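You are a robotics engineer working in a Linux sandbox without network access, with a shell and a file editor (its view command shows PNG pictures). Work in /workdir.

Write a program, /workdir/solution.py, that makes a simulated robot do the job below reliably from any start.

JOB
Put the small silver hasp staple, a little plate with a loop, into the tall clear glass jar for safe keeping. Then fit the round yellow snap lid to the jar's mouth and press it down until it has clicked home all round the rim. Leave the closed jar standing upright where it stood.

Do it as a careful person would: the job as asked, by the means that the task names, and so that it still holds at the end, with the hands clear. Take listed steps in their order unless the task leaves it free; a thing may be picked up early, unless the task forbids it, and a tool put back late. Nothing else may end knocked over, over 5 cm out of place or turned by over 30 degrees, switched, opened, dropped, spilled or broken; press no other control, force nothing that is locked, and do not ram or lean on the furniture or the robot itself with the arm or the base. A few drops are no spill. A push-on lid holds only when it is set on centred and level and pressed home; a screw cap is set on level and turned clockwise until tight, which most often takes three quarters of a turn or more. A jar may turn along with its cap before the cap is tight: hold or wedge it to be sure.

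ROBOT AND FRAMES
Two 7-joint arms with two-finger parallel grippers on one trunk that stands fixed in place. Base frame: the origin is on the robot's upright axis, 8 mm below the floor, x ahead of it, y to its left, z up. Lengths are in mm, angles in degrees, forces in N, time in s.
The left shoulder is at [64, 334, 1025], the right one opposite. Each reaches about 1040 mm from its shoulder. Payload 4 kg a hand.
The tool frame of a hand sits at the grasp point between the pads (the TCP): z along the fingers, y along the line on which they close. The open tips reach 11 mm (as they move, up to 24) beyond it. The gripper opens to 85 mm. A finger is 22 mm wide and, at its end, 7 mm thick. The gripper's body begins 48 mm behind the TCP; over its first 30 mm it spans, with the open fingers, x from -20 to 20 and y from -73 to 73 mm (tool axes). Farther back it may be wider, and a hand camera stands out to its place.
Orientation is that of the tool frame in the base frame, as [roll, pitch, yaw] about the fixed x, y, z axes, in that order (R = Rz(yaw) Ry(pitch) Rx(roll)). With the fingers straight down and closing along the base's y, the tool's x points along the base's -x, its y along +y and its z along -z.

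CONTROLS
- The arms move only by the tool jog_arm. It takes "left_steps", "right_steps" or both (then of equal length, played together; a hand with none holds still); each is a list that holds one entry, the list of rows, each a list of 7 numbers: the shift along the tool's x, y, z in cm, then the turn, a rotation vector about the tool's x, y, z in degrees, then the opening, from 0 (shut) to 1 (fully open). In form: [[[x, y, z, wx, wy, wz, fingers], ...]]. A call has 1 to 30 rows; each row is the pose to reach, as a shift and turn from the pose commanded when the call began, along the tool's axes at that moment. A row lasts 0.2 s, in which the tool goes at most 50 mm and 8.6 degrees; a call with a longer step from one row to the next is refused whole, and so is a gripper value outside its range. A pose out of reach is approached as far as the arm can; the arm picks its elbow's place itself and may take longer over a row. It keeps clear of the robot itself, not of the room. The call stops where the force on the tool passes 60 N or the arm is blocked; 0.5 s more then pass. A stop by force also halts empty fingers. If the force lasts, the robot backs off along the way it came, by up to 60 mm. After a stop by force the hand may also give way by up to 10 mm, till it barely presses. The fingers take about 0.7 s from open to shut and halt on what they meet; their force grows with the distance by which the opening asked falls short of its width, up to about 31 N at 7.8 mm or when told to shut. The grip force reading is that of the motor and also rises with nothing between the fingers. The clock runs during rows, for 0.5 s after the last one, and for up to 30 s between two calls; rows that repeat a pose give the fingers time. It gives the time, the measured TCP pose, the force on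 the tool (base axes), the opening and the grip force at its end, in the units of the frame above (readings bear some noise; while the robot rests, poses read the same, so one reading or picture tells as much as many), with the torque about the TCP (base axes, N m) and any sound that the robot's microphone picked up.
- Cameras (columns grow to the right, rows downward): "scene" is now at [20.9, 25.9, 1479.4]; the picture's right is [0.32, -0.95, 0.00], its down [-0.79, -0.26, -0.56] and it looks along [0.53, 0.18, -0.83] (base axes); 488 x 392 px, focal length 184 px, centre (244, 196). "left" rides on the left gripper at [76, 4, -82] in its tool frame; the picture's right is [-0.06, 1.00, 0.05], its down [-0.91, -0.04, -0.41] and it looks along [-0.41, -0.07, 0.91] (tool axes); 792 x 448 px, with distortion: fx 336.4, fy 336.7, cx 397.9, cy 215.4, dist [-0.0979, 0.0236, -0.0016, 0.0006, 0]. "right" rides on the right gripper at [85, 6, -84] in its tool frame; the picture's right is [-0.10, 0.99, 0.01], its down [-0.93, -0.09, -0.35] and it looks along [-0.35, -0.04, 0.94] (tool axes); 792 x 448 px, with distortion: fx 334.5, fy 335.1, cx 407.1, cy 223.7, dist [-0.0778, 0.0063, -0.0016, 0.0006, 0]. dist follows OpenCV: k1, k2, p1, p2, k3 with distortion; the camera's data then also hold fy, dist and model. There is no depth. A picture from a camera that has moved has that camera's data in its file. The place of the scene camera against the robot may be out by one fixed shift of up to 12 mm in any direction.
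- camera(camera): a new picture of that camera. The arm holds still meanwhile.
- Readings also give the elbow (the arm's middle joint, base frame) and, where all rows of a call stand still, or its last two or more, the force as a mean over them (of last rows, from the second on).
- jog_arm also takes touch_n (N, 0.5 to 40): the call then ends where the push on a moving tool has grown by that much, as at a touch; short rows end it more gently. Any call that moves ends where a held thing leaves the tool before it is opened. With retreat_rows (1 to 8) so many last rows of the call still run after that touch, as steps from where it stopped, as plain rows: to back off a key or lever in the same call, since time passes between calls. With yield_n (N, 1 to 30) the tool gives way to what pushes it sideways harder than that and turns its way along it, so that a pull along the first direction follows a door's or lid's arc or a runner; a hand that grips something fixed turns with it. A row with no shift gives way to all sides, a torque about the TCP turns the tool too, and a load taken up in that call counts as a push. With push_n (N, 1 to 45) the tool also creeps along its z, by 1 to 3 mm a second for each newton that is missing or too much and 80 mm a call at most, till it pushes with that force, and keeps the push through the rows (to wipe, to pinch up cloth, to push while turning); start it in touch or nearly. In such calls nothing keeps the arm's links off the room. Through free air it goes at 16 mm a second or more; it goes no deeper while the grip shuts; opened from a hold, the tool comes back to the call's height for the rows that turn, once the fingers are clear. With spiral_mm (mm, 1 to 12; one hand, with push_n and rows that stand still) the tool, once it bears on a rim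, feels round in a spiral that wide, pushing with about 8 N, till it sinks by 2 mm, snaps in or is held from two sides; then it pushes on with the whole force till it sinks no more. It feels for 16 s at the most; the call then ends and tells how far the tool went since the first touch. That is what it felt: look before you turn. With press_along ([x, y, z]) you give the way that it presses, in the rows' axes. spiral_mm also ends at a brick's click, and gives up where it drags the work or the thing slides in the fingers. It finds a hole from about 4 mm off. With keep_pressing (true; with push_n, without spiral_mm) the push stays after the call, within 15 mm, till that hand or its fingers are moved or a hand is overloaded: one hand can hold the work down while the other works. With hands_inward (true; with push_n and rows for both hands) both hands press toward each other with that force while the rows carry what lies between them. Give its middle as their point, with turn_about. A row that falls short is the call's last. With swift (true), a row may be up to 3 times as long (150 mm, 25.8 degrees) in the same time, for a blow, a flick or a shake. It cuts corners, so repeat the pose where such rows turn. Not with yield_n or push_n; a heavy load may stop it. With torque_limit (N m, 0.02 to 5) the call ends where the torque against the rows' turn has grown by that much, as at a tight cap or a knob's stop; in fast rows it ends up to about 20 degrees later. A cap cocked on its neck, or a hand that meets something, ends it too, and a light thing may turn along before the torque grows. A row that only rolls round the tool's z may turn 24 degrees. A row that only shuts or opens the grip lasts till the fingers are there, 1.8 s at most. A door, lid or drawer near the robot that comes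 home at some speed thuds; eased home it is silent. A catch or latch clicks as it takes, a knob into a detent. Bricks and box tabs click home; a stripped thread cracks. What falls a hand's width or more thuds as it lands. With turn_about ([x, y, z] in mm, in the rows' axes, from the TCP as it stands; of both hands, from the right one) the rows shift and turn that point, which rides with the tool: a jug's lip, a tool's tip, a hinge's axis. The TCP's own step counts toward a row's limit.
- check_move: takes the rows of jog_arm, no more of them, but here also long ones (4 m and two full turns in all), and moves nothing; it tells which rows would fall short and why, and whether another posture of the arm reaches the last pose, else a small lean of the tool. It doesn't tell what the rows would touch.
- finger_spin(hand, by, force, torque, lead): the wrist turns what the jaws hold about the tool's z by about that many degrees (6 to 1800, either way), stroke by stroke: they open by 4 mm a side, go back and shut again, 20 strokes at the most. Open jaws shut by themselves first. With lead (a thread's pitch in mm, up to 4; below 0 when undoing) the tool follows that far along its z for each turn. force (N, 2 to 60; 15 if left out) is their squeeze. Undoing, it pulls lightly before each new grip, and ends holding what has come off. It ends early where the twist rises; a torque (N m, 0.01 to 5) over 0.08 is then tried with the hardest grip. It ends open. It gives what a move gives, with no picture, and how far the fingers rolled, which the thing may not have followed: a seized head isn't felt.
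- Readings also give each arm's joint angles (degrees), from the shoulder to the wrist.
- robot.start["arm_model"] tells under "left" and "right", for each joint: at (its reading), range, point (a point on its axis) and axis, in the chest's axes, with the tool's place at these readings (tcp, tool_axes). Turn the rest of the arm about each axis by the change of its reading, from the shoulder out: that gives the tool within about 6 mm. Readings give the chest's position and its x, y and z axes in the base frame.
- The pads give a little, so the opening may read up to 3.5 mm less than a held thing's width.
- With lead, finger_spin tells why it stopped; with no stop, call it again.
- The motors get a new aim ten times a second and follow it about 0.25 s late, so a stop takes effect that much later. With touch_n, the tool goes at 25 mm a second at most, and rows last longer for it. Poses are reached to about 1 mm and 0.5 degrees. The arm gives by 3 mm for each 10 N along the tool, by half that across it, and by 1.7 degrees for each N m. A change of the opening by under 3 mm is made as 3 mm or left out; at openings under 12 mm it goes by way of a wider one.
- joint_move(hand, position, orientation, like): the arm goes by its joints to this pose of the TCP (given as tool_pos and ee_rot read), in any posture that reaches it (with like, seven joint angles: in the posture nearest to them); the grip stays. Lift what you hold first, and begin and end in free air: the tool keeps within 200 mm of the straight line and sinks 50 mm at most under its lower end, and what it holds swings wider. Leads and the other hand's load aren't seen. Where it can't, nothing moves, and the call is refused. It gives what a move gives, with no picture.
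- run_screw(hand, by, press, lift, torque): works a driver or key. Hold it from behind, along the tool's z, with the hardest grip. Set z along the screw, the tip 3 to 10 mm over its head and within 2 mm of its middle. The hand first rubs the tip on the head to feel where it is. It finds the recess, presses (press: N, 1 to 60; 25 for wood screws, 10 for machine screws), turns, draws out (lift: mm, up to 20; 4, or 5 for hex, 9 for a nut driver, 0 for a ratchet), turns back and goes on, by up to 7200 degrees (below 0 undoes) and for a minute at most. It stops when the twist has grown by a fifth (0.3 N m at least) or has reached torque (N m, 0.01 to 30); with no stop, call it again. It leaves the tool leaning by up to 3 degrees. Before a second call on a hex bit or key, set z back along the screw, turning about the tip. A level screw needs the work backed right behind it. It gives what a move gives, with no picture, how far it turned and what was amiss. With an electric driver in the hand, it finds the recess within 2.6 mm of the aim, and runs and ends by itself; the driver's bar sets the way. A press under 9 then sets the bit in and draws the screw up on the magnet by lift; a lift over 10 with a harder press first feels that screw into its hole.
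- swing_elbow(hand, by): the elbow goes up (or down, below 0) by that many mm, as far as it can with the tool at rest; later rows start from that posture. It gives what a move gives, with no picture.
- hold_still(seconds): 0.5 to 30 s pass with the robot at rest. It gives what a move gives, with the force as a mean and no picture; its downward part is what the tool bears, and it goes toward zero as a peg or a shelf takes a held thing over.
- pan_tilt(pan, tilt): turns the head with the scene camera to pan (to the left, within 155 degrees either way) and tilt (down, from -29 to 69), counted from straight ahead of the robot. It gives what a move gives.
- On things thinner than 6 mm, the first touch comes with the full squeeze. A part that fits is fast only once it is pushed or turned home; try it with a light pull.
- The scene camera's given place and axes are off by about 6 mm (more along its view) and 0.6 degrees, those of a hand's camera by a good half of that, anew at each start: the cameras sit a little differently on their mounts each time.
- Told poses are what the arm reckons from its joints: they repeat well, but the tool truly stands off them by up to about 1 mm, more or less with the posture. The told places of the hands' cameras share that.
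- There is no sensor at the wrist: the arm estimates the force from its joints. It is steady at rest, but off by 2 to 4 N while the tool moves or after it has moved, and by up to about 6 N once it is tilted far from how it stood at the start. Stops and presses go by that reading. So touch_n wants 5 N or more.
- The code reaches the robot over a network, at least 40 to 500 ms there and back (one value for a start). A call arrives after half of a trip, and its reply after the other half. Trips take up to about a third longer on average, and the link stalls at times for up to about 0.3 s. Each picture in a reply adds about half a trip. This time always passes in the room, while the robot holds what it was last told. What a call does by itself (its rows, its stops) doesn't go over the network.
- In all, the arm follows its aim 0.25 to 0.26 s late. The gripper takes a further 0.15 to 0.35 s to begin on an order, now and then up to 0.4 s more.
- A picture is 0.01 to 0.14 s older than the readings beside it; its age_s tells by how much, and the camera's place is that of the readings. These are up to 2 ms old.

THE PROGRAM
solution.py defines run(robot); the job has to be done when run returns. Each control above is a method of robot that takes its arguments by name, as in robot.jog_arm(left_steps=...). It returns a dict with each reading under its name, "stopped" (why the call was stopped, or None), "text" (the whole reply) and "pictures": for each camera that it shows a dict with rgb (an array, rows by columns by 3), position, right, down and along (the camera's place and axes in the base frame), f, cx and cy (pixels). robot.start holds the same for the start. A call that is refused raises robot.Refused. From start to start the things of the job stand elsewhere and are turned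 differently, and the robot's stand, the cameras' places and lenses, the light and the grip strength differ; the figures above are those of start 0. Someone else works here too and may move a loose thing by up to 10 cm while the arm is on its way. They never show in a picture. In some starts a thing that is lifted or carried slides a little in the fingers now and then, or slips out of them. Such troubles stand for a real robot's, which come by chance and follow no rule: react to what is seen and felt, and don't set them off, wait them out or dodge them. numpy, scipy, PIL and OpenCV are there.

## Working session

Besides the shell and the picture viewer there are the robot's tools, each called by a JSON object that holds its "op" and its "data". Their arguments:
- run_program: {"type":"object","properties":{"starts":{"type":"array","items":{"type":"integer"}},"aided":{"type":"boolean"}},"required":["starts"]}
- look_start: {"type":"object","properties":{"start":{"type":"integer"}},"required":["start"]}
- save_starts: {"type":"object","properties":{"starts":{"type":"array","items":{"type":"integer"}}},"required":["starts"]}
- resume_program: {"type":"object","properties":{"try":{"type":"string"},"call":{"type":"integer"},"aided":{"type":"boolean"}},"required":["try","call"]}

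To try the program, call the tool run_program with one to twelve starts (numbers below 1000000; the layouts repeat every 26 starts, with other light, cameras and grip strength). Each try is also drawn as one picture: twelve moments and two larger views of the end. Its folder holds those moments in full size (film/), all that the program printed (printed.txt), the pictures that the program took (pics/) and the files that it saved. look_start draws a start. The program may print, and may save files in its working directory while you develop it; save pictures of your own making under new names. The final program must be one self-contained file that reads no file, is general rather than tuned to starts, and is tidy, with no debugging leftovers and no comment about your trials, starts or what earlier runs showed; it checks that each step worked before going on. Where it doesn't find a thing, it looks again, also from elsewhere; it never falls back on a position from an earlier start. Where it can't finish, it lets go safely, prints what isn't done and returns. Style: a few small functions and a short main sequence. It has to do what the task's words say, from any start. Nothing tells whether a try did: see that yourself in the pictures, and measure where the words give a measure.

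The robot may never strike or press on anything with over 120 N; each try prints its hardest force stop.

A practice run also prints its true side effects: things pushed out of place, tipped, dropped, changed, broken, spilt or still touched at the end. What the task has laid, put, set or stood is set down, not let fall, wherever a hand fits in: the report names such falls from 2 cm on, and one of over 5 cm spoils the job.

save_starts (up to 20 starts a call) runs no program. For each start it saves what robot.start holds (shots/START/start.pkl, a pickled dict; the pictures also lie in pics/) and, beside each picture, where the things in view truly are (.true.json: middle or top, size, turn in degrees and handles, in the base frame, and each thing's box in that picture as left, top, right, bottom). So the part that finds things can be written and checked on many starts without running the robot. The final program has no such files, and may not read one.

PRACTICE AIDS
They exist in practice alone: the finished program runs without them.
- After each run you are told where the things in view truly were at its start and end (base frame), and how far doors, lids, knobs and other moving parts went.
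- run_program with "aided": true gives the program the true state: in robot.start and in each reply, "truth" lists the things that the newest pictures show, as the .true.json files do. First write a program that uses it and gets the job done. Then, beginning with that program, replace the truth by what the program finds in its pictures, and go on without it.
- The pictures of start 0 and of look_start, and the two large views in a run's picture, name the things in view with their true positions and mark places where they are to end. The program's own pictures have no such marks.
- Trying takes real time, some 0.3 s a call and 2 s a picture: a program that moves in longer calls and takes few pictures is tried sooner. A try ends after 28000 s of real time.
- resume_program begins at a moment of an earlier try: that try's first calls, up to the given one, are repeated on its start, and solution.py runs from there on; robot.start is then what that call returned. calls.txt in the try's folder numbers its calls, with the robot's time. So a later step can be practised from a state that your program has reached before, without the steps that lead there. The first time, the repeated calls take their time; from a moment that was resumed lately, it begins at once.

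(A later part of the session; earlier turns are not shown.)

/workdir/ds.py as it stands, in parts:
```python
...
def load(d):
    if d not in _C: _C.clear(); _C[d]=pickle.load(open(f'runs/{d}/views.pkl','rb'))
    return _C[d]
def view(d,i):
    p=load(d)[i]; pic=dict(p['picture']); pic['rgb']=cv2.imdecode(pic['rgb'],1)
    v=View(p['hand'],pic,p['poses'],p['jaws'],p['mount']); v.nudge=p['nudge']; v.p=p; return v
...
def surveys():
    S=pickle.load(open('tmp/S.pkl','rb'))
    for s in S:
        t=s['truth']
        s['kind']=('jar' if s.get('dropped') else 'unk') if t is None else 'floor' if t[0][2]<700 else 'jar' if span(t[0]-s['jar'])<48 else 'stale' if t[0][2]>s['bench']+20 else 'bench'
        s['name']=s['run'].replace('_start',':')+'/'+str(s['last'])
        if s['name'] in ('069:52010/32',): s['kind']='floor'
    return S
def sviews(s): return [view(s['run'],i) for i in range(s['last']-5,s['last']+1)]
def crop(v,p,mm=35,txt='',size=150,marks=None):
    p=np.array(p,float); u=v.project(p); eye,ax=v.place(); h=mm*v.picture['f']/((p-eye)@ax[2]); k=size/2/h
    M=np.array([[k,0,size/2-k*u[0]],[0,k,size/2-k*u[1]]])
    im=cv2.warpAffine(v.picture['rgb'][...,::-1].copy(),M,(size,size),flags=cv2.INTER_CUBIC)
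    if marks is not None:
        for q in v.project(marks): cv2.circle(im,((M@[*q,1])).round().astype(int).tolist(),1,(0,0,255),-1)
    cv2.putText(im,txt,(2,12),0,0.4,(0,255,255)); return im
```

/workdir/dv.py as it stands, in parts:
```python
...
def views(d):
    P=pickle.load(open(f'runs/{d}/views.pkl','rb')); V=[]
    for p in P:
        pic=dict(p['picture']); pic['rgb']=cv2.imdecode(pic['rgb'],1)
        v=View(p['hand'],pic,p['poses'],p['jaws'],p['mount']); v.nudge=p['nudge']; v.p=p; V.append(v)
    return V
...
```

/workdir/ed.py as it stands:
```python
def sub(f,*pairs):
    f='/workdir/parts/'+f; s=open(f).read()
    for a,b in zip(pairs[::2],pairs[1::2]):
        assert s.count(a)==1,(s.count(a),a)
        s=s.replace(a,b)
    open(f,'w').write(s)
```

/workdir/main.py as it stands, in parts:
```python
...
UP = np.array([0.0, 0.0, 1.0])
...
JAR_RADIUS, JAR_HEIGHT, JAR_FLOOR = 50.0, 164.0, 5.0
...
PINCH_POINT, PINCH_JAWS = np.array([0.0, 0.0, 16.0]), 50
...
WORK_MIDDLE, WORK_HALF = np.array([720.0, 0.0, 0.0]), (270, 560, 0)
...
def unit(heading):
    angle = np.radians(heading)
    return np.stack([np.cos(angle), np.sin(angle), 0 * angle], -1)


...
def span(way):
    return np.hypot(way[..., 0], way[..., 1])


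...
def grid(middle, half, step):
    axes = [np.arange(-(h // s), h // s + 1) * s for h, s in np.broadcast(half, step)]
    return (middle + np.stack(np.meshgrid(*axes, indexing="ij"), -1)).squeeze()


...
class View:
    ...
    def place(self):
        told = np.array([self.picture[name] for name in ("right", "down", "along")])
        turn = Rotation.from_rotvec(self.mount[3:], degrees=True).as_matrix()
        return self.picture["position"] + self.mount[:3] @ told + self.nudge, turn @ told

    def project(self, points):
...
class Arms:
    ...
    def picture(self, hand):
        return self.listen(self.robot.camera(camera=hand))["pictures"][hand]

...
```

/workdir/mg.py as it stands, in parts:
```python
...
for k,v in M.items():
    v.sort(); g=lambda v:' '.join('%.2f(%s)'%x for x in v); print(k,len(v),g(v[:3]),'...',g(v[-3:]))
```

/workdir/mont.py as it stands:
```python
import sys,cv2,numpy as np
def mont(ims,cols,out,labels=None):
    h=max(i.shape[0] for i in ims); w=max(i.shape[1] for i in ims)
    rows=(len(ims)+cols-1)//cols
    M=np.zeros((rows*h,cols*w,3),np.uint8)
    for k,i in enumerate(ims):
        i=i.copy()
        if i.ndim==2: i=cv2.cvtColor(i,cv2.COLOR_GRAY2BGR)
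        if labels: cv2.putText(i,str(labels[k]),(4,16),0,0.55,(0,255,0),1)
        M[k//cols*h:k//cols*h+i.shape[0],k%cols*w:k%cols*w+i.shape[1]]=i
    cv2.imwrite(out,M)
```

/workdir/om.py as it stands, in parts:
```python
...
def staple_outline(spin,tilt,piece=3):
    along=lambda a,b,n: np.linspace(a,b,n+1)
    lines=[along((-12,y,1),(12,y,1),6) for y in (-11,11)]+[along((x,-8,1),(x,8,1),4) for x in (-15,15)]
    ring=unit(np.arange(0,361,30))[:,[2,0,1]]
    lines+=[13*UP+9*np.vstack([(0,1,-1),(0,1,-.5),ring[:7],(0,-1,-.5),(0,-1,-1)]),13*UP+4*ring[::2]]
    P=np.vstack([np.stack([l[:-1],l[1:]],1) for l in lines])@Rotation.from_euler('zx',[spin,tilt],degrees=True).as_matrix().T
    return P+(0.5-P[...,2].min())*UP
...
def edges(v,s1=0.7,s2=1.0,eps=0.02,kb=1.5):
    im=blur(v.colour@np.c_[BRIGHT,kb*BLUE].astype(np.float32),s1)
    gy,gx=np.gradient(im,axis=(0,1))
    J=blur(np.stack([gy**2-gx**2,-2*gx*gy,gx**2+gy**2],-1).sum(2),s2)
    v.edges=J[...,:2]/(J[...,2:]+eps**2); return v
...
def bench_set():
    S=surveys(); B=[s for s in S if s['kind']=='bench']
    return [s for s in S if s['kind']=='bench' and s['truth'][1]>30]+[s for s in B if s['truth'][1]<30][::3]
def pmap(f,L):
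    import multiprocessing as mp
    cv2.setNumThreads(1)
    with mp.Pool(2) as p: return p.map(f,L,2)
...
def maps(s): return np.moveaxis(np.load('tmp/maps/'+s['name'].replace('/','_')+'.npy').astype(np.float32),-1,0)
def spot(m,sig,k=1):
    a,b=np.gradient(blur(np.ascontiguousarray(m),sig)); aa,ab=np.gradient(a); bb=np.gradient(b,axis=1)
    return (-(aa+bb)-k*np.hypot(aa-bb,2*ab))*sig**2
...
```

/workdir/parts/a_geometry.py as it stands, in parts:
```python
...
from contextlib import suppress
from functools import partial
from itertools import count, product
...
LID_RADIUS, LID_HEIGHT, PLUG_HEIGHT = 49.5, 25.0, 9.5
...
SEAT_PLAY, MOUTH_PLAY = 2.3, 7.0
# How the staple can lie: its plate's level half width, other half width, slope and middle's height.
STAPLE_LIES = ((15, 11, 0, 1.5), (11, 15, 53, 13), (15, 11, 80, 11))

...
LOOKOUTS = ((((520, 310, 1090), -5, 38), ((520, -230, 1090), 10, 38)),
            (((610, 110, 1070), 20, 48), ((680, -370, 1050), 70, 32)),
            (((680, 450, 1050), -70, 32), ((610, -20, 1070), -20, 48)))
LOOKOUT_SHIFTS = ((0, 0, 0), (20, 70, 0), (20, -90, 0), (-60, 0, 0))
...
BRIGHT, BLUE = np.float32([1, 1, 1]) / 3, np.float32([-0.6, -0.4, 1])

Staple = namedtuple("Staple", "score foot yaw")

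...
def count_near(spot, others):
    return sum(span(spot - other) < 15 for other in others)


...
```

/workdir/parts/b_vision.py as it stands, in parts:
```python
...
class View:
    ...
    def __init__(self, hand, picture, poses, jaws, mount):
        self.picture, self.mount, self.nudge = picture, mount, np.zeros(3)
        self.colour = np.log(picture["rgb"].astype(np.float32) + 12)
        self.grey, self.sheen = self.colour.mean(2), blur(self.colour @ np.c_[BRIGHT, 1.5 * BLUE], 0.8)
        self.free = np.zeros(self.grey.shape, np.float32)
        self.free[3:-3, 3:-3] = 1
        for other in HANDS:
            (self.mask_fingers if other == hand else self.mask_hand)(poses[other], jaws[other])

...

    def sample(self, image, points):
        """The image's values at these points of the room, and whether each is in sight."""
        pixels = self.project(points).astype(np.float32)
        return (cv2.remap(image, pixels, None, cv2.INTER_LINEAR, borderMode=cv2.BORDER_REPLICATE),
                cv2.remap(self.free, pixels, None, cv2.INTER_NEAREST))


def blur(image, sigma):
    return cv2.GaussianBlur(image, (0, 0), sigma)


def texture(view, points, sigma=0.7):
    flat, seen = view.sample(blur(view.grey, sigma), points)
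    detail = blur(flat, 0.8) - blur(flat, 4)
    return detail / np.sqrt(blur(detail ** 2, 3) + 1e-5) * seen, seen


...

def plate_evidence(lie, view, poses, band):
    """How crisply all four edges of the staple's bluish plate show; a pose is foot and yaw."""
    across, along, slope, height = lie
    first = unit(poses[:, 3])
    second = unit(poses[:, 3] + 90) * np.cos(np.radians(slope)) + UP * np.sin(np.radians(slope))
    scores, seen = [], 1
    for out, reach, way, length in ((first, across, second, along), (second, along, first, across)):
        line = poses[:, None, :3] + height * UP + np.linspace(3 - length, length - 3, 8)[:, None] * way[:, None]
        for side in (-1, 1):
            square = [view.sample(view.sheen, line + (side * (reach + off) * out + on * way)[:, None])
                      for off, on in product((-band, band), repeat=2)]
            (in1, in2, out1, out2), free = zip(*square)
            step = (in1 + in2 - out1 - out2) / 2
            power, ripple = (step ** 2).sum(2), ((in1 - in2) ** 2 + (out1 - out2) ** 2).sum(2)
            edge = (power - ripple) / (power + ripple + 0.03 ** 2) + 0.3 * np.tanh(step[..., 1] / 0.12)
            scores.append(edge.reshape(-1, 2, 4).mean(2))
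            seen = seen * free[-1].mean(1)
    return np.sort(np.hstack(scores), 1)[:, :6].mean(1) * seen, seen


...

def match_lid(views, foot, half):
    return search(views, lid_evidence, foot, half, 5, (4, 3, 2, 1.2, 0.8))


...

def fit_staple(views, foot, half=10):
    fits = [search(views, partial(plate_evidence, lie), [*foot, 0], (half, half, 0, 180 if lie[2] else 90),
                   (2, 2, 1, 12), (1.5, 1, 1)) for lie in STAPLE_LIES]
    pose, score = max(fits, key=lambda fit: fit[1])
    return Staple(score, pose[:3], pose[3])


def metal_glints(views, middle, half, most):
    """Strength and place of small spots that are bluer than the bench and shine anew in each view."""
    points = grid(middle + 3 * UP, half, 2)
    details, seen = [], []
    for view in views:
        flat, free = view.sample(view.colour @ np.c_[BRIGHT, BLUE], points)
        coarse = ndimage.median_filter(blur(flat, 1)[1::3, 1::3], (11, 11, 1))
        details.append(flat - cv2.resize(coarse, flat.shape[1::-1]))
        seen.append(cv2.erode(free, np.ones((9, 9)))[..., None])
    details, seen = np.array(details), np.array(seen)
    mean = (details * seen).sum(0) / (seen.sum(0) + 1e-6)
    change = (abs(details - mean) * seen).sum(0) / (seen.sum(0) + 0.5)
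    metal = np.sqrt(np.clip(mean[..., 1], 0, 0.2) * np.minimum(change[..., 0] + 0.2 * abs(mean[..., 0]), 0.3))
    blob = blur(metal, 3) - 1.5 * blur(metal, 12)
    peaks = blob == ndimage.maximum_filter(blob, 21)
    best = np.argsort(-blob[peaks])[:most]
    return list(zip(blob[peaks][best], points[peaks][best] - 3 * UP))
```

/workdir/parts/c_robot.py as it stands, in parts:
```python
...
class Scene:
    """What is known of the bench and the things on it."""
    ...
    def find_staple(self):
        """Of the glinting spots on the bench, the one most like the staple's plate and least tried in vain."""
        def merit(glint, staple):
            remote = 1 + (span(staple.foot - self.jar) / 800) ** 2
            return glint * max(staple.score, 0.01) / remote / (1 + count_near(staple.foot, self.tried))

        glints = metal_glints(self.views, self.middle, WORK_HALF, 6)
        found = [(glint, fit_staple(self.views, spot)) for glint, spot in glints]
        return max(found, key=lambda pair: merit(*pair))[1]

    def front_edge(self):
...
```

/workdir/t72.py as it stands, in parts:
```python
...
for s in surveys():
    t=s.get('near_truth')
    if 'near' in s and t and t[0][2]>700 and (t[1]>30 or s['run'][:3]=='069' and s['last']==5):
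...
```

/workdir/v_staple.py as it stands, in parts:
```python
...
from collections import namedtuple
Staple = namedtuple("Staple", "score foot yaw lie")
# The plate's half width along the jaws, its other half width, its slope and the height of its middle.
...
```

```bash
cd /workdir && cat >> om.py <<'EOF'
def cands(s,n=10,sg=6):
    mb,mu,cb,cu,rb,ru,W=maps(s); G=grid(WORK_MIDDLE+s['bench']*UP,WORK_HALF,2)
    b=spot(np.minimum(abs(mb)+0.5*cb+np.maximum(mu,0),0.35),sg)*(span(G-(s['lid'] if 'lid' in s else s['tlid'][0]))>60)
    pk=b==ndimage.maximum_filter(b,15); o=np.argsort(-b[pk])[:n]; return list(zip(b[pk][o],G[pk][o]))
def outline2(spin,tilt):
    ring=13*UP+9*unit(np.arange(0,91,30))[:,[2,0,1]]
    half=[np.linspace((-12,11,1),(12,11,1),6),np.linspace((15,-8,1),(15,8,1),6),np.vstack([(0,9,4),(0,9,8.5),ring])]
    P=np.vstack([half,np.multiply(half,(-1,-1,1))])@Rotation.from_euler('zx',[spin,tilt],degrees=True).as_matrix().T
    return P+(0.8-P[...,2].min())*UP
OUT2=[outline2(*l) for l in ((0,0),(90,126),(0,97))]
def parts(o,view,poses):
    c,s=unit(poses[:,3]),unit(poses[:,3]+90)
    px=view.project(poses[:,None,None,:3]+o[...,:1]*c[:,None,None]+o[...,1:2]*s[:,None,None]+o[...,2:]*UP).astype(np.float32)
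    mid=((px[:,:,1:]+px[:,:,:-1])/2).reshape(len(poses),-1,2); d=np.diff(px,axis=2).reshape(mid.shape)
    e=cv2.remap(view.edges,mid,None,cv2.INTER_LINEAR); free=cv2.remap(view.free,mid,None,cv2.INTER_NEAREST)
    L2=(d**2).sum(2)
    q=(e[...,0]*(d[...,0]**2-d[...,1]**2)+e[...,1]*2*d[...,0]*d[...,1])/(L2+0.2*L2.mean(1,keepdims=True))*free
    return q.reshape(len(poses),6,5).mean(2),free.mean(1)
def fit3(views,foot,half=10,mode=0):
    best=(-9,)
    for k,o in enumerate(OUT2):
        pose,hf,st=[*foot,0],np.array((half,half,0,180 if k else 90)),np.array((2,2,1,12.))
        for _ in range(3):
            poses=grid(pose,hf,st).reshape(-1,4); R=[parts(o,v,poses) for v in views]
            w=sum(r[1] for r in R)+0.15*len(views)
            if mode==0: g=sum(r[0] for r in R); sc=(g.mean(1)-g.std(1))/w
            else: sc=sum(r[0].mean(1)-mode*r[0].std(1) for r in R)/w
            pose=poses[sc.argmax()]; hf,st=np.minimum(hf,st),st/2
        if sc.max()>best[0]: best=(sc.max(),pose,k)
    return best
EOF
cat > t78.py <<'EOF'
from om import *
import sys
def one(s):
    V=[edges(v,0.5,0.7,0.04) for v in sviews(s)]
    return [(b,p,fit3(V,p),fit3(V,p,mode=0.5)) for b,p in cands(s,8)]
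B=bench_set(); B=B[:28]+B[28::2]
pickle.dump(list(zip(B,pmap(one,B))),open('tmp/c78.pkl','wb'))
EOF
export OMP_NUM_THREADS=1 OPENBLAS_NUM_THREADS=1; time python3 t78.py
cat > t79.py <<'EOF'
from om import *
for s,C in pickle.load(open('tmp/c78.pkl','rb')):
    t=s['truth']; line=f"{s['name']:14}{t[1]:4.0f}"
    for m in (2,3):
        T=[c for c in C if span(c[m][1]-t[0])<16]; F=[c for c in C if span(c[m][1]-t[0])>=25]
        if not T: line+=' | none'; continue
        a=max(T,key=lambda c:c[m][0]); line+=f" | b {a[0]:.3f} e {a[m][0]:.2f} lie {(0,126,97)[a[m][2]]:3} false b {max(c[0] for c in F):.3f} e {max(c[m][0] for c in F):.2f} x{a[0]*a[m][0]/max(c[0]*c[m][0] for c in F):.1f}" if m==2 else f" | e {a[m][0]:.2f} {(0,126,97)[a[m][2]]:3} false {max(c[m][0] for c in F):.2f} x{a[0]*a[m][0]/max(c[0]*c[m][0] for c in F):.1f}"
    print(line)
EOF
python3 t79.py
```

```text
real	1m27.969s
user	2m47.550s
sys	0m1.451s
Traceback (most recent call last):
  File "/workdir/t79.py", line 5, in <module>
    T=[c for c in C if span(c[m][1]-t[0])<16]; F=[c for c in C if span(c[m][1]-t[0])>=25]
                            ~~~~~~~^~~~~
ValueError: operands could not be broadcast together with shapes (4,) (3,) 
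```

```bash
cd /workdir && sed -i 's/c\[m\]\[1\]-t/c[m][1][:3]-t/g' t79.py && python3 t79.py
```

```text
062:325/25     126 | b 0.140 e 0.15 lie 126 false b 0.123 e 0.10 x2.1 | e 0.21 126 false 0.11 x2.4
067:52019/5     97 | b 0.116 e 0.24 lie  97 false b 0.107 e 0.13 x2.2 | e 0.23  97 false 0.13 x2.1
067:52019/11    97 | b 0.121 e 0.31 lie  97 false b 0.119 e 0.10 x3.8 | e 0.28  97 false 0.10 x3.3
067:52019/17    97 | b 0.125 e 0.27 lie  97 false b 0.112 e 0.13 x2.9 | e 0.30  97 false 0.18 x2.5
067:52019/23    97 | b 0.137 e 0.20 lie  97 false b 0.122 e 0.14 x2.1 | e 0.19  97 false 0.13 x1.9
069:52010/14    97 | b 0.164 e 0.20 lie  97 false b 0.113 e 0.14 x2.5 | e 0.20  97 false 0.16 x2.3
069:52010/23    97 | b 0.164 e 0.20 lie   0 false b 0.114 e 0.15 x2.5 | e 0.22  97 false 0.16 x2.5
069:52011/23   126 | b 0.140 e 0.29 lie 126 false b 0.146 e 0.17 x2.8 | e 0.27 126 false 0.17 x2.7
069:52011/32   126 | b 0.177 e 0.30 lie 126 false b 0.131 e 0.18 x3.4 | e 0.33 126 false 0.18 x3.8
069:52012/32   126 | b 0.100 e 0.23 lie 126 false b 0.115 e 0.11 x2.3 | e 0.18 126 false 0.13 x1.4
069:52012/41   126 | b 0.151 e 0.28 lie 126 false b 0.111 e 0.12 x4.0 | e 0.25 126 false 0.14 x3.2
069:52014/32   126 | b 0.158 e 0.28 lie 126 false b 0.095 e 0.13 x4.1 | e 0.28 126 false 0.15 x3.1
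069:52014/41   126 | b 0.174 e 0.39 lie 126 false b 0.097 e 0.13 x6.0 | e 0.30 126 false 0.16 x3.5
069:52016/23   126 | b 0.166 e 0.18 lie 126 false b 0.106 e 0.11 x2.7 | e 0.25 126 false 0.15 x2.9
069:52016/32   126 | b 0.171 e 0.19 lie 126 false b 0.106 e 0.10 x3.3 | e 0.24 126 false 0.12 x3.6
069:52016/41    97 | b 0.145 e 0.12 lie  97 false b 0.104 e 0.12 x1.5 | e 0.15  97 false 0.19 x1.3
069:52016/50    97 | b 0.157 e 0.12 lie  97 false b 0.100 e 0.10 x1.9 | e 0.15  97 false 0.13 x2.0
069:52016/59    97 | b 0.145 e 0.13 lie  97 false b 0.115 e 0.14 x1.3 | e 0.16  97 false 0.16 x1.5
069:52019/41    97 | b 0.154 e 0.20 lie  97 false b 0.109 e 0.12 x2.4 | e 0.19  97 false 0.12 x2.4
069:52019/50    97 | b 0.126 e 0.16 lie  97 false b 0.108 e 0.12 x1.9 | e 0.20  97 false 0.12 x2.1
069:52019/59    97 | b 0.123 e 0.13 lie  97 false b 0.108 e 0.13 x1.4 | e 0.18  97 false 0.14 x1.7
069:52020/41    97 | b 0.109 e 0.13 lie  97 false b 0.102 e 0.11 x1.7 | e 0.15  97 false 0.13 x1.6
069:52020/50    97 | b 0.107 e 0.12 lie  97 false b 0.106 e 0.09 x1.7 | e 0.14  97 false 0.13 x1.5
069:52021/14   126 | b 0.128 e 0.29 lie 126 false b 0.125 e 0.15 x3.2 | e 0.27 126 false 0.18 x2.4
069:52021/23    97 | b 0.144 e 0.24 lie  97 false b 0.127 e 0.15 x2.8 | e 0.24  97 false 0.18 x2.4
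069:52021/41    97 | b 0.142 e 0.19 lie  97 false b 0.123 e 0.15 x2.3 | e 0.18  97 false 0.18 x1.8
069:52021/50   126 | none | none
069:52021/59   126 | b 0.080 e 0.14 lie   0 false b 0.126 e 0.16 x0.9 | e 0.22 126 false 0.19 x1.2
017:0/5          0 | b 0.102 e 0.32 lie   0 false b 0.126 e 0.13 x2.5 | e 0.28   0 false 0.18 x1.7
017:12/5         0 | b 0.101 e 0.37 lie   0 false b 0.121 e 0.14 x2.9 | e 0.35   0 false 0.17 x2.1
017:5/5          0 | b 0.188 e 0.26 lie   0 false b 0.141 e 0.15 x3.6 | e 0.29   0 false 0.18 x2.9
022:19/5         0 | b 0.144 e 0.29 lie   0 false b 0.129 e 0.18 x2.3 | e 0.29   0 false 0.19 x2.5
042:1003/14      0 | b 0.118 e 0.33 lie   0 false b 0.096 e 0.11 x3.6 | e 0.35   0 false 0.16 x2.6
042:71/5         0 | b 0.148 e 0.25 lie   0 false b 0.107 e 0.15 x2.6 | e 0.30   0 false 0.19 x2.9
047:4102/23      0 | b 0.181 e 0.26 lie   0 false b 0.106 e 0.12 x4.8 | e 0.29   0 false 0.19 x3.4
048:42/5         0 | b 0.134 e 0.35 lie   0 false b 0.099 e 0.12 x4.1 | e 0.33   0 false 0.12 x3.9
049:111/5        0 | b 0.160 e 0.34 lie   0 false b 0.103 e 0.12 x5.5 | e 0.28   0 false 0.14 x4.1
049:116/5        0 | b 0.111 e 0.34 lie   0 false b 0.122 e 0.14 x2.8 | e 0.31   0 false 0.16 x2.4
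049:127/5        0 | b 0.151 e 0.35 lie   0 false b 0.092 e 0.13 x5.1 | e 0.33   0 false 0.18 x3.5
049:129/38       0 | b 0.164 e 0.28 lie   0 false b 0.095 e 0.14 x4.0 | e 0.30   0 false 0.20 x3.0
051:129/5        0 | b 0.155 e 0.25 lie   0 false b 0.096 e 0.14 x3.5 | e 0.26   0 false 0.19 x2.5
051:129/56       0 | b 0.151 e 0.28 lie   0 false b 0.102 e 0.14 x4.0 | e 0.27   0 false 0.17 x3.0
052:129/38       0 | b 0.180 e 0.29 lie   0 false b 0.094 e 0.16 x3.9 | e 0.30   0 false 0.18 x3.7
053:129/11       0 | b 0.181 e 0.28 lie   0 false b 0.091 e 0.12 x4.9 | e 0.26   0 false 0.18 x3.2
062:326/14       0 | b 0.131 e 0.38 lie   0 false b 0.103 e 0.13 x4.7 | e 0.37   0 false 0.17 x3.4
069:52011/5      0 | b 0.109 e 0.25 lie   0 false b 0.123 e 0.19 x1.5 | e 0.20   0 false 0.18 x1.3
069:52014/5      0 | b 0.134 e 0.28 lie   0 false b 0.099 e 0.14 x3.3 | e 0.26   0 false 0.18 x2.3
069:52019/14     0 | b 0.153 e 0.36 lie   0 false b 0.110 e 0.11 x4.7 | e 0.38   0 false 0.12 x5.1
069:52020/32     0 | b 0.151 e 0.36 lie   0 false b 0.103 e 0.09 x7.5 | e 0.39   0 false 0.10 x5.8
```

```bash
cd /workdir && cat >> om.py <<'EOF'
def focus(v,foot,a=0.5,b=0.85,eps=0.04):
    k=v.picture['f']/np.linalg.norm(v.place()[0]-foot)
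    return edges(v,max(0.5,a*k),max(0.7,b*k),eps/max(1,k))
def score_at(views,pose,k):
    R=[parts(OUT2[k],v,np.array([pose])) for v in views]; g=sum(r[0] for r in R); w=sum(r[1] for r in R)+0.15*len(views)
    return float(((g.mean(1)-g.std(1))/w)[0])
def local(views,pose,k):
    poses=grid(np.array(pose),(3,3,0,9),(1,1,1,3)).reshape(-1,4)
    R=[parts(OUT2[k],v,poses) for v in views]; g=sum(r[0] for r in R); w=sum(r[1] for r in R)+0.15*len(views)
    return float(((g.mean(1)-g.std(1))/w).max())
EOF
cat > t80.py <<'EOF'
from om import *
def one(s):
    N=[view(s['run'],s['near']-k) for k in (2,1,0)]; v=N[-1]; pos,turn=v.p['poses'][v.p['hand']]; aim=pos+turn@PINCH_POINT
    if not 40<aim[2]-s['bench']<90: return
    aim[2]=s['bench']; N=[focus(v,aim) for v in N]; V=[focus(v,aim) for v in sviews(s)]
    a=fit3(V,aim); b=fit3(N,aim); c=fit3(N[-1:],aim)
    return dict(s=s,aim=aim,a=a,b=b,c=c,al=local(N[-1:],a[1],a[2]),al3=local(N,a[1],a[2]))
B=[s for s in surveys() if 'near' in s]
pickle.dump([r for r in pmap(one,B) if r],open('tmp/c80.pkl','wb'))
EOF
export OMP_NUM_THREADS=1 OPENBLAS_NUM_THREADS=1; time python3 t80.py
cat > t81.py <<'EOF'
from om import *
def one(s):
    foot=s['jar']+JAR_FLOOR*UP; V=[focus(v,foot) for v in sviews(s)]
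    return s,fit3(V,foot,32)
S=surveys(); B=[s for s in S if s['kind']=='jar'][::3]+[s for s in S if s['kind']=='jar' and (s['run'][:3]=='066' or s['truth'] and s['truth'][1]>30)]+[s for s in S if s['kind']=='bench'][::4]
pickle.dump(pmap(one,B),open('tmp/c81.pkl','wb'))
EOF
time python3 t81.py
cat > t82.py <<'EOF'
from om import *
R=pickle.load(open('tmp/c80.pkl','rb')); G={}
for r in R:
    t=r['s'].get('near_truth')
    if t is None: G.setdefault('unk',[]).append(r); continue
    d=span(t[0]-r['aim']); G.setdefault('neg' if d>28 else 'mid' if d>(14 if t[1]>30 else 10) else f'pos{round(t[1]/30)}',[]).append(r)
for g,L in sorted(G.items()):
    print(g,len(L))
    for n,f in (('survey',lambda r:r['a'][0]),('3fresh',lambda r:r['b'][0]),('near',lambda r:r['c'][0]),('nearlocal',lambda r:r['al']),('3local',lambda r:r['al3'])):
        v=np.sort([f(r) for r in L]); print('   ',n,v if len(v)<22 else (v[:12],v[-6:]))
    if g.startswith('pos'): print('    lies',[[r[m][2] for r in L].count({'0':0,'4':1,'3':2}[g[3]]) for m in 'abc'])
R=pickle.load(open('tmp/c81.pkl','rb'))
for k in ('jar','bench'):
    L=sorted((round(float(f[0]),2),s['name']) for s,f in R if s['kind']==k); print(k,len(L),L[:10] if k=='jar' else L[-6:],L[len(L)//2])
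EOF
python3 t82.py
```

```text
neg 26
    survey (array([-0.02,  0.11,  0.13,  0.13,  0.13,  0.13,  0.14,  0.14,  0.14,  0.14,  0.16,  0.17], dtype=float32), array([0.35, 0.35, 0.36, 0.36, 0.37, 0.39], dtype=float32))
    3fresh (array([0.04, 0.09, 0.11, 0.11, 0.11, 0.11, 0.13, 0.13, 0.14, 0.14, 0.15, 0.15]), array([0.17, 0.18, 0.2 , 0.2 , 0.21, 0.22]))
    near (array([0.02, 0.03, 0.03, 0.03, 0.04, 0.04, 0.04, 0.04, 0.04, 0.05, 0.06, 0.06]), array([0.16, 0.16, 0.16, 0.16, 0.17, 0.18]))
    nearlocal (array([-0.11, -0.09, -0.08, -0.06, -0.06, -0.05, -0.02, -0.01, -0.01, -0.01, -0.  ,  0.01]), array([0.02, 0.03, 0.04, 0.05, 0.05, 0.05]))
    3local (array([-0.05, -0.03, -0.01, -0.01, -0.  ,  0.  ,  0.01,  0.01,  0.03,  0.06,  0.07,  0.08]), array([0.17, 0.17, 0.19, 0.19, 0.2 , 0.22]))
pos0 89
    survey (array([0.12, 0.17, 0.18, 0.19, 0.2 , 0.21, 0.22, 0.23, 0.23, 0.23, 0.23, 0.23], dtype=float32), array([0.39, 0.4 , 0.41, 0.42, 0.42, 0.42], dtype=float32))
    3fresh (array([0.09, 0.1 , 0.11, 0.12, 0.14, 0.15, 0.16, 0.17, 0.18, 0.19, 0.2 , 0.2 ]), array([0.33, 0.33, 0.33, 0.34, 0.34, 0.34]))
    near (array([0.03, 0.12, 0.13, 0.14, 0.15, 0.17, 0.17, 0.17, 0.18, 0.19, 0.19, 0.19]), array([0.33, 0.33, 0.34, 0.34, 0.35, 0.38]))
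    nearlocal (array([0.  , 0.09, 0.1 , 0.11, 0.11, 0.12, 0.13, 0.15, 0.15, 0.16, 0.16, 0.17]), array([0.32, 0.33, 0.34, 0.34, 0.34, 0.35]))
    3local (array([0.07, 0.1 , 0.11, 0.12, 0.14, 0.14, 0.15, 0.16, 0.17, 0.17, 0.17, 0.17]), array([0.32, 0.33, 0.33, 0.33, 0.33, 0.34]))
    lies [89, 83, 55]
pos3 12
    survey [0.12 0.12 0.12 0.13 0.13 0.13 0.16 0.19 0.2  0.2  0.2  0.24]
    3fresh [0.12 0.13 0.14 0.15 0.15 0.16 0.17 0.17 0.17 0.17 0.18 0.18]
    near [0.1  0.1  0.1  0.11 0.12 0.13 0.15 0.17 0.18 0.19 0.19 0.23]
    nearlocal [0.07 0.07 0.07 0.08 0.08 0.1  0.1  0.1  0.1  0.1  0.11 0.11]
    3local [0.03 0.06 0.07 0.08 0.1  0.12 0.13 0.16 0.16 0.16 0.17 0.18]
    lies [11, 6, 3]
pos4 12
    survey [0.14 0.15 0.16 0.18 0.19 0.23 0.28 0.28 0.29 0.29 0.3  0.39]
    3fresh [0.17 0.18 0.19 0.2  0.2  0.21 0.21 0.21 0.24 0.24 0.27 0.32]
    near [0.13 0.15 0.17 0.2  0.2  0.21 0.21 0.23 0.23 0.28 0.3  0.3 ]
    nearlocal [0.03 0.1  0.15 0.15 0.16 0.2  0.2  0.21 0.24 0.25 0.28 0.29]
    3local [0.11 0.12 0.17 0.18 0.19 0.2  0.2  0.21 0.21 0.24 0.27 0.31]
    lies [10, 12, 11]
unk 68
    survey (array([0.06, 0.08, 0.09, 0.15, 0.17, 0.18, 0.18, 0.19, 0.22, 0.23, 0.24, 0.24], dtype=float32), array([0.39, 0.39, 0.4 , 0.41, 0.41, 0.43], dtype=float32))
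    3fresh (array([0.05, 0.13, 0.14, 0.14, 0.14, 0.15, 0.15, 0.16, 0.16, 0.16, 0.17, 0.18]), array([0.32, 0.33, 0.34, 0.34, 0.35, 0.36]))
    near (array([0.03, 0.03, 0.03, 0.03, 0.03, 0.03, 0.04, 0.04, 0.04, 0.05, 0.17, 0.17]), array([0.34, 0.34, 0.35, 0.35, 0.37, 0.37]))
    nearlocal (array([-0.02, -0.02, -0.02, -0.01, -0.  , -0.  , -0.  ,  0.  ,  0.  ,  0.01,  0.11,  0.13]), array([0.32, 0.33, 0.34, 0.35, 0.35, 0.37]))
    3local (array([0.02, 0.06, 0.1 , 0.11, 0.14, 0.14, 0.15, 0.15, 0.15, 0.16, 0.16, 0.16]), array([0.31, 0.31, 0.34, 0.34, 0.35, 0.36]))
real	1m21.031s
user	2m31.770s
sys	0m5.796s
multiprocessing.pool.RemoteTraceback: 
"""
Traceback (most recent call last):
  File "/workdir/t81.py", line 4, in one
    return s,fit3(V,foot,32)
             ~~~~^^^^^^^^^^^
  File "/workdir/om.py", line 110, in fit3
    poses=grid(pose,hf,st).reshape(-1,4); R=[parts(o,v,poses) for v in views]
                                             ~~~~~^^^^^^^^^^^
  File "/workdir/om.py", line 101, in parts
    e=cv2.remap(view.edges,mid,None,cv2.INTER_LINEAR); free=cv2.remap(view.free,mid,None,cv2.INTER_NEAREST)
cv2.error: OpenCV(4.12.0) /io/opencv/modules/imgproc/src/imgwarp.cpp:1713: error: (-215:Assertion failed) dst.cols < SHRT_MAX && dst.rows < SHRT_MAX && src.cols < SHRT_MAX && src.rows < SHRT_MAX in function 'remap'

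"""

The above exception was the direct cause of the following exception:

Traceback (most recent call last):
  File "/workdir/t81.py", line 6, in <module>
    pickle.dump(pmap(one,B),open('tmp/c81.pkl','wb'))
                ~~~~^^^^^^^
  File "/workdir/om.py", line 75, in pmap
    with mp.Pool(2) as p: return p.map(f,L,2)
                                 ~~~~~^^^^^^^
cv2.error: OpenCV(4.12.0) /io/opencv/modules/imgproc/src/imgwarp.cpp:1713: error: (-215:Assertion failed) dst.cols < SHRT_MAX && dst.rows < SHRT_MAX && src.cols < SHRT_MAX && src.rows < SHRT_MAX in function 'remap'


real	0m22.853s
user	0m39.876s
sys	0m3.236s
Traceback (most recent call last):
  File "/workdir/t82.py", line 12, in <module>
    R=pickle.load(open('tmp/c81.pkl','rb'))
                  ~~~~^^^^^^^^^^^^^^^^^^^^
FileNotFoundError: [Errno 2] No such file or directory: 'tmp/c81.pkl'
```

```bash
cd /workdir && cat ed.py && python3 - <<'EOF'
from ed import sub
s=open('parts/b_vision.py').read()
a=s.index('def plate_evidence'); b=s.index('def match_lid')
s=s[:a]+'''def staple_outline(lie):
    """The four edges of the staple's plate and both halves of its loop, as rows of points about its foot."""
    arc = 13 * UP + 9 * np.roll(unit(np.arange(0, 91, 30)), 1, axis=1)
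    half = [np.linspace((-12, 11, 1), (12, 11, 1), 6), np.linspace((15, -8, 1), (15, 8, 1), 6),
            np.vstack([(0, 9, 4), (0, 9, 8.5), arc])]
    lines = np.vstack([half, np.multiply(half, (-1, -1, 1))])
    lines = lines @ Rotation.from_euler("zx", lie, degrees=True).as_matrix().T
    return lines + (0.8 - lines[..., 2].min()) * UP


def staple_evidence(outline, view, poses, band):
    """How well the picture's edges run along each line of the outline; a pose is foot and yaw."""
    axes = np.stack(np.broadcast_arrays(unit(poses[:, 3]), unit(poses[:, 3] + 90), UP), 1)
    pixels = view.project(poses[:, None, None, :3] + outline @ axes[:, None]).astype(np.float32)
    middles = (pixels[:, :, 1:] + pixels[:, :, :-1]).reshape(len(poses), -1, 2) / 2
    across, down = np.moveaxis(np.diff(pixels, axis=2).reshape(middles.shape), -1, 0)
    width = band * view.picture["f"] / np.linalg.norm(view.place()[0] - poses[0, :3])
    edges, seen = view.read(edge_ways(view, max(round(4 * width) / 4, 0.75)), middles)
    along, length = edges[..., 0] * (across ** 2 - down ** 2) + edges[..., 1] * 2 * across * down, across ** 2 + down ** 2
    share = seen / (length + 0.2 * length.mean(1, keepdims=True) + 1e-6)
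    return (share * [along, length]).reshape(2, len(poses), len(outline), -1).mean(3)


def search(views, evidence, pose, half, step, bands):
    """The pose with the best evidence, evenly spread over its parts, and its score; sought on ever finer grids."""
    best = -1
    for band in bands:
        poses = grid(pose, half, step).reshape(-1, len(pose))
        total, weight = np.atleast_3d(np.hstack([np.sum([evidence(view, batch, band) for view in views], 0)
                                                 for batch in np.array_split(poses, len(poses) // 8000 + 1)]))
        uneven = (total - weight * (total.sum(1) / (weight.sum(1) + 1e-6))[:, None]).std(1)
        scores = (total.mean(1) - uneven) / (weight.mean(1) + 0.15 * len(views))
        pose, best = poses[scores.argmax()], max(best, scores.max())
        half, step = np.minimum(half, step), np.divide(step, 2)
    return pose, best


'''+s[b:]
a=s.index('def fit_staple')
s=s[:a]+'''def fit_staple(views, foot, half=10):
    fits = [refit_staple(views, Staple(0, foot, 0, lie), half, 180 if any(lie) else 90) for lie in STAPLE_LIES]
    return max(fits, key=lambda staple: staple.score)


def refit_staple(views, staple, half, turn):
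    pose, score = search(views, partial(staple_evidence, staple_outline(staple.lie)), [*staple.foot, staple.yaw],
                         (half, half, 0, turn), (2, 2, 1, 12), (1, 0.85, 0.85))
    return Staple(score, pose[:3], pose[3], staple.lie)


def small_things(views, points):
    """How much each point of the bench is the middle of a small spot that is shaded, bluish or shiny."""
    details, seen = [], []
    for view in views:
        flat, free = view.sample(blur(view.sheen, 0.7), points)
        coarse = ndimage.median_filter(blur(flat, 1)[1::3, 1::3], (11, 11, 1))
        details.append(flat - cv2.resize(coarse, flat.shape[1::-1]))
        seen.append(cv2.erode(free, np.ones((9, 9)))[..., None])
    details, seen = np.array(details), np.array(seen)
    mean = (details * seen).sum(0) / (seen.sum(0) + 1e-6)
    change = (abs(details - mean) * seen).sum(0) / (seen.sum(0) + 0.5)
    odd = np.minimum(abs(mean[..., 0]) + 0.5 * change[..., 0] + 0.7 * np.maximum(mean[..., 1], 0), 0.35)
    (xx, xy), (_, yy) = map(np.gradient, np.gradient(blur(odd, 6)))
    return -xx - yy - np.hypot(xx - yy, 2 * xy)


'''
open('parts/b_vision.py','w').write(s)
sub('b_vision.py','blur(self.colour @ np.c_[BRIGHT, 1.5 * BLUE], 0.8)','self.colour @ np.c_[BRIGHT, 1.5 * BLUE]',
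'''    def sample(self, image, points):
        """The image's values at these points of the room, and whether each is in sight."""
        pixels = self.project(points).astype(np.float32)
        return (cv2.remap(image, pixels, None, cv2.INTER_LINEAR, borderMode=cv2.BORDER_REPLICATE),
                cv2.remap(self.free, pixels, None, cv2.INTER_NEAREST))
''','''    def read(self, image, pixels):
        return (cv2.remap(image, pixels, None, cv2.INTER_LINEAR, borderMode=cv2.BORDER_REPLICATE),
                cv2.remap(self.free, pixels, None, cv2.INTER_NEAREST))

    def sample(self, image, points):
        """The image's values at these points of the room, and whether each is in sight."""
        return self.read(image, self.project(points).astype(np.float32))
''',
'''def texture(view''','''@lru_cache(maxsize=24)
def edge_ways(view, sigma):
    """Cosine and sine of twice the direction of the edge at each pixel, fading where there is no clear edge."""
    down, across = np.gradient(blur(view.sheen, 0.62 * sigma), axis=(0, 1))
    moments = np.stack([down ** 2 - across ** 2, -2 * down * across, down ** 2 + across ** 2], -1)
    moments = blur(moments[:, :, 0] + moments[:, :, 1], sigma)
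    return moments[..., :2] / (moments[..., 2:] + (0.03 / sigma) ** 2)


def texture(view''')
sub('a_geometry.py','from functools import partial','from functools import lru_cache, partial',
'''# How the staple can lie: its plate's level half width, other half width, slope and middle's height.
STAPLE_LIES = ((15, 11, 0, 1.5), (11, 15, 53, 13), (15, 11, 80, 11))''','''# Spin and tilt of the staple as it lies flat, or on its loop and a short or a long edge of its plate.
STAPLE_LIES = ((0, 0), (90, 126), (0, 97))''','"score foot yaw"','"score foot yaw lie"')
sub('c_robot.py','''        """Of the glinting spots on the bench, the one most like the staple's plate and least tried in vain."""
        def merit(glint, staple):
            remote = 1 + (span(staple.foot - self.jar) / 800) ** 2
            return glint * max(staple.score, 0.01) / remote / (1 + count_near(staple.foot, self.tried))

        glints = metal_glints(self.views, self.middle, WORK_HALF, 6)
        found = [(glint, fit_staple(self.views, spot)) for glint, spot in glints]
        return max(found, key=lambda pair: merit(*pair))[1]
''','''        """Of the small things on the bench, the one most like the staple and least tried in vain."""
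        points = grid(self.middle, WORK_HALF, 2)
        spots = small_things(self.views, points) * (span(points - self.lid) > LID_RADIUS + 6)
        peaks = spots == ndimage.maximum_filter(spots, 15)
        found = [(spots[peaks][k], fit_staple(self.views, points[peaks][k])) for k in np.argsort(-spots[peaks])[:12]]
        self.found = found
        return max(found, key=lambda pair: pair[0] * pair[1].score)[1]
''')
EOF
sh mk.sh; cat > t83.py <<'EOF'
from ds import *
from om import pmap
import time,sys
def one(s):
    sc=Scene.__new__(Scene); sc.views=sviews(s); sc.middle=WORK_MIDDLE+s['bench']*UP; sc.jar=s['jar']; sc.lid=s['lid'] if 'lid' in s else s['tlid'][0] if s['tlid'] else np.zeros(3); sc.tried=[]; sc.misses=0
    p=sc.views[0].p['poses']['left'][0]-LOOKOUTS[0][0][0]; sh=min(LOOKOUT_SHIFTS,key=lambda q:span(p-q)); sc.middle=sc.middle+sh
    t=time.time()
    with suppress(Setback): sc.find_staple()
    t1=time.time()-t; j=fit_staple(sc.views,sc.jar+JAR_FLOOR*UP,32); t2=time.time()-t-t1; n=None
    if 'near' in s:
        v=view(s['run'],s['near']); pos,turn=v.p['poses'][v.p['hand']]; aim=pos+turn@PINCH_POINT
        if 40<aim[2]-s['bench']<90:
            aim[2]=s['bench']; a=fit_staple(sc.views,aim); n=(aim,a,refit_staple([v],a,2,12))
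    return dict(s=s,found=sc.found,jar=j,near=n,t=(t1,t2))
S=surveys(); B=eval(sys.argv[1])
pickle.dump(pmap(one,B),open(f'tmp/c83{sys.argv[2]}.pkl','wb'))
EOF
export OMP_NUM_THREADS=1 OPENBLAS_NUM_THREADS=1; time python3 t83.py "[s for s in S if int(s['run'][:3])>=61]" a
```

```text
def sub(f,*pairs):
    f='/workdir/parts/'+f; s=open(f).read()
    for a,b in zip(pairs[::2],pairs[1::2]):
        assert s.count(a)==1,(s.count(a),a)
        s=s.replace(a,b)
    open(f,'w').write(s)
real	4m10.000s
user	8m1.665s
sys	0m3.390s
```

```bash
cd /workdir && cat > t84.py <<'EOF'
from ds import *
import sys
R=sum((pickle.load(open(f'tmp/c83{k}.pkl','rb')) for k in sys.argv[1]),[])
print(len(R),np.mean([r['t'] for r in R],0))
G={}
def add(k,v,s,x=''): G.setdefault(k,[]).append((round(float(v),2),s['name']+x))
for r in R:
    s=r['s']; t=s['truth']; F=[(36*b,f) for b,f in r['found']]
    add('injar '+s['kind'],r['jar'].score,s)
    if s['kind']=='bench':
        T=[c for c in F if span(c[1].foot-t[0])<16]; F=[c for c in F if span(c[1].foot-t[0])>=28]
        k='side' if t[1]>30 else 'flat'
        if not T: add('none',0,s); continue
        b,f=max(T,key=lambda c:c[0]*c[1].score); add('score '+k,f.score,s); add('merit '+k,100*b*f.score,s); add('ratio '+k,b*f.score/max(c[0]*c[1].score for c in F),s)
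        if abs(f.lie[1]-t[1])>15: add('wrong lie',f.lie[1],s)
    if s['kind'] in('bench','floor','jar'):
        F=[c for c in F if span(c[1].foot-s['jar'])>50]
        b,f=max(F,key=lambda c:c[0]*c[1].score); add('false merit',100*b*f.score,s,str(f.foot[:2].round())); add('false score',max(c[1].score for c in F),s)
    if r['near']:
        aim,a,n=r['near']; t=s.get('near_truth'); d=t and span(t[0]-aim)
        add('near '+('unk' if t is None else 'neg' if d>28 else 'mid' if d>(14 if t[1]>30 else 10) else f'pos{round(t[1]/30)}'),n.score,s)
for k,v in sorted(G.items()):
    v.sort(); g=lambda v:' '.join('%.2f(%s)'%x for x in v); print(k,len(v),g(v[:4]),'.. %.2f ..'%v[len(v)//2][0],g(v[-3:]))
print([a for a,b in G['near unk']][:20])
EOF
python3 t84.py a
```

```text
116 [2.56 1.45]
false merit 93 0.87(069:52020/69[869. 517.]) 0.98(069:52020/50[935. 268.]) 1.02(069:52020/41[888. 300.]) 1.02(069:52020/63[888. 300.]) .. 1.34 .. 1.81(069:52019/50[1012. -432.]) 1.91(067:52019/17[1012. -432.]) 1.92(069:52011/5[876. 414.])
false score 93 0.09(069:52020/69) 0.11(069:52012/32) 0.12(062:325/25) 0.12(062:326/62) .. 0.15 .. 0.19(069:52014/50) 0.19(069:52019/50) 0.20(069:52011/5)
injar bench 60 0.02(069:52020/23) 0.03(062:325/14) 0.03(062:325/5) 0.03(069:52020/14) .. 0.05 .. 0.08(062:326/31) 0.08(062:326/40) 0.09(069:52011/32)
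injar floor 3 0.03(069:52014/50) 0.04(069:52010/32) 0.09(069:52011/41) .. 0.04 .. 0.03(069:52014/50) 0.04(069:52010/32) 0.09(069:52011/41)
injar jar 30 0.19(066:52010/17) 0.21(062:325/38) 0.22(066:52010/5) 0.26(062:325/44) .. 0.37 .. 0.45(063:52006/27) 0.45(069:52020/63) 0.47(063:52002/18)
injar stale 4 0.04(061:325/16) 0.04(061:326/14) 0.05(061:326/5) 0.05(062:326/5) .. 0.05 .. 0.04(061:326/14) 0.05(061:326/5) 0.05(062:326/5)
injar unk 19 0.04(063:52002/5) 0.04(063:52009/5) 0.05(063:336/14) 0.05(063:336/5) .. 0.07 .. 0.11(063:52001/5) 0.12(063:52001/23) 0.13(063:52006/14)
merit flat 32 2.40(069:52020/5) 3.13(069:52021/5) 3.15(069:52012/50) 3.32(069:52011/5) .. 5.89 .. 8.22(062:326/49) 8.29(069:52016/14) 8.34(062:326/40)
merit side 28 1.22(069:52021/50) 1.39(069:52020/50) 1.56(069:52020/41) 1.57(069:52021/59) .. 3.84 .. 5.20(069:52011/23) 7.72(069:52011/32) 7.88(069:52014/41)
near neg 5 -0.04(069:52012/14) -0.01(062:326/31) -0.01(069:52014/5) 0.01(069:52019/14) .. -0.01 .. -0.01(069:52014/5) 0.01(069:52019/14) 0.02(069:52020/5)
near pos0 29 0.01(062:325/5) 0.38(061:325/5) 0.38(069:52021/32) 0.40(069:52020/14) .. 0.51 .. 0.54(062:326/40) 0.58(069:52019/23) 0.60(069:52019/32)
near pos3 12 0.25(069:52021/41) 0.27(069:52021/23) 0.33(069:52019/41) 0.37(069:52019/50) .. 0.40 .. 0.47(069:52020/50) 0.51(069:52020/41) 0.53(069:52016/41)
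near pos4 12 0.18(069:52016/23) 0.18(069:52021/50) 0.23(069:52012/32) 0.24(069:52016/32) .. 0.28 .. 0.33(069:52011/23) 0.37(069:52012/41) 0.39(069:52021/14)
near unk 19 0.00(063:336/5) 0.01(063:52006/5) 0.20(063:52009/5) 0.37(063:52007/14) .. 0.49 .. 0.54(063:52009/14) 0.58(063:52002/5) 0.59(063:52001/23)
ratio flat 32 1.73(069:52011/5) 2.01(069:52020/5) 2.23(069:52021/5) 2.30(069:52011/14) .. 4.52 .. 7.62(062:326/40) 7.64(069:52020/23) 7.83(062:326/49)
ratio side 28 0.96(069:52021/50) 1.22(069:52021/59) 1.29(069:52019/50) 1.30(069:52016/59) .. 2.51 .. 4.09(069:52021/23) 4.87(069:52011/32) 5.40(069:52014/41)
score flat 32 0.22(069:52019/23) 0.25(069:52012/50) 0.27(069:52020/5) 0.28(069:52019/32) .. 0.40 .. 0.52(069:52020/32) 0.54(062:326/40) 0.55(062:326/49)
score side 28 0.13(069:52020/50) 0.14(069:52016/41) 0.14(069:52016/50) 0.14(069:52020/41) .. 0.24 .. 0.38(067:52019/11) 0.44(069:52011/32) 0.45(069:52014/41)
wrong lie 1 0.00(069:52021/50) .. 0.00 .. 0.00(069:52021/50)
[0.0, 0.01, 0.2, 0.37, 0.39, 0.4, 0.4, 0.41, 0.45, 0.49, 0.5, 0.5, 0.52, 0.53, 0.54, 0.54, 0.54, 0.58, 0.59]
```

```bash
cd /workdir && export OMP_NUM_THREADS=1 OPENBLAS_NUM_THREADS=1; cat > t85.py <<'EOF'
from ds import *
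ims=[]
for r in pickle.load(open('tmp/c83a.pkl','rb')):
    s=r['s']
    if s['name'] in ('062:325/5','061:326/5','062:326/5','063:52009/5','063:336/5','063:52006/5','069:52011/5') and r['near']:
        aim,a,n=r['near']; v=view(s['run'],s['near']); print(s['name'],s['bench'],s['truth'],s['near_truth'],aim,a.score,a.foot,n.score,n.foot,refit_staple([v],a,8,12).score); ims.append(crop(v,aim,50,s['name']))
for r in pickle.load(open('tmp/c83a.pkl','rb')):
    s=r['s']
    if s['name'] in ('063:52006/14','063:52001/23'): print(r['jar'],s['jar']); ims+=[crop(v,s['jar'],70,s['name'],marks=r['jar'].foot[None]) for v in sviews(s)[:4]]
mont(ims,8,'tmp/a.png')
EOF
python3 t85.py; sed -i 's/refit_staple(\[v\],a,2,12)/refit_staple([v],a,6,12)/' t83.py; nohup python3 t83.py "[s for s in S if int(s['run'][:3])<61]" b > tmp/b.log 2>&1 &
```

```text
061:326/5 771.4797151165698 (array([746., 101., 794.]), 0.0, 71.0, None) (array([746., 101., 794.]), 0.0, 71.0, None) [742.44 102.56 771.48] 0.23330396 [744.44 102.56 771.48] 0.52249575 [742.44 105.06 771.48] 0.52249575
062:325/5 777.7403067701504 (array([872.,  35., 791.]), 0.0, -174.0, None) (array([872.,  35., 791.]), 0.0, -174.0, None) [871.23  36.14 777.74] 0.38760254 [872.23  36.14 777.74] 0.012750799 [869.23  39.64 777.74] 0.043831177
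062:326/5 771.9028605088644 (array([746., 101., 794.]), 0.0, 71.0, None) (array([746., 101., 794.]), 0.0, 71.0, None) [742.57 102.04 771.9 ] 0.21937653 [744.57 102.04 771.9 ] 0.5075981 [742.07 104.54 771.9 ] 0.5075981
063:336/5 779.9544946266647 None None [643.34  42.66 779.95] 0.518384 [643.34  41.66 779.95] 0.002645986 [643.84  37.66 779.95] 0.03328866
063:52006/5 785.4580369804227 None None [714.73  15.53 785.46] 0.48636353 [716.23  15.53 785.46] 0.013654813 [711.73  16.03 785.46] 0.01171269
063:52009/5 778.297074165475 None None [746.54 302.04 778.3 ] 0.23084152 [745.04 303.04 778.3 ] 0.198268 [742.54 302.54 778.3 ] 0.21407916
069:52011/5 770.5779389843511 (array([712., 135., 786.]), 0.0, -56.0, None) (array([712., 135., 786.]), 0.0, -56.0, None) [710.63 135.62 770.58] 0.30262297 [712.63 136.12 770.58] 0.4693746 [711.63 136.62 770.58] 0.4693746
Staple(score=np.float32(0.11526392), foot=array([731.75,  -1.31, 779.1 ]), yaw=np.float64(-180.0), lie=(90, 126)) [736.25 -32.81 774.1 ]
Staple(score=np.float32(0.12801246), foot=array([681.44, 157.62, 791.15]), yaw=np.float64(93.0), lie=(0, 97)) [680.94 170.62 786.15]
```

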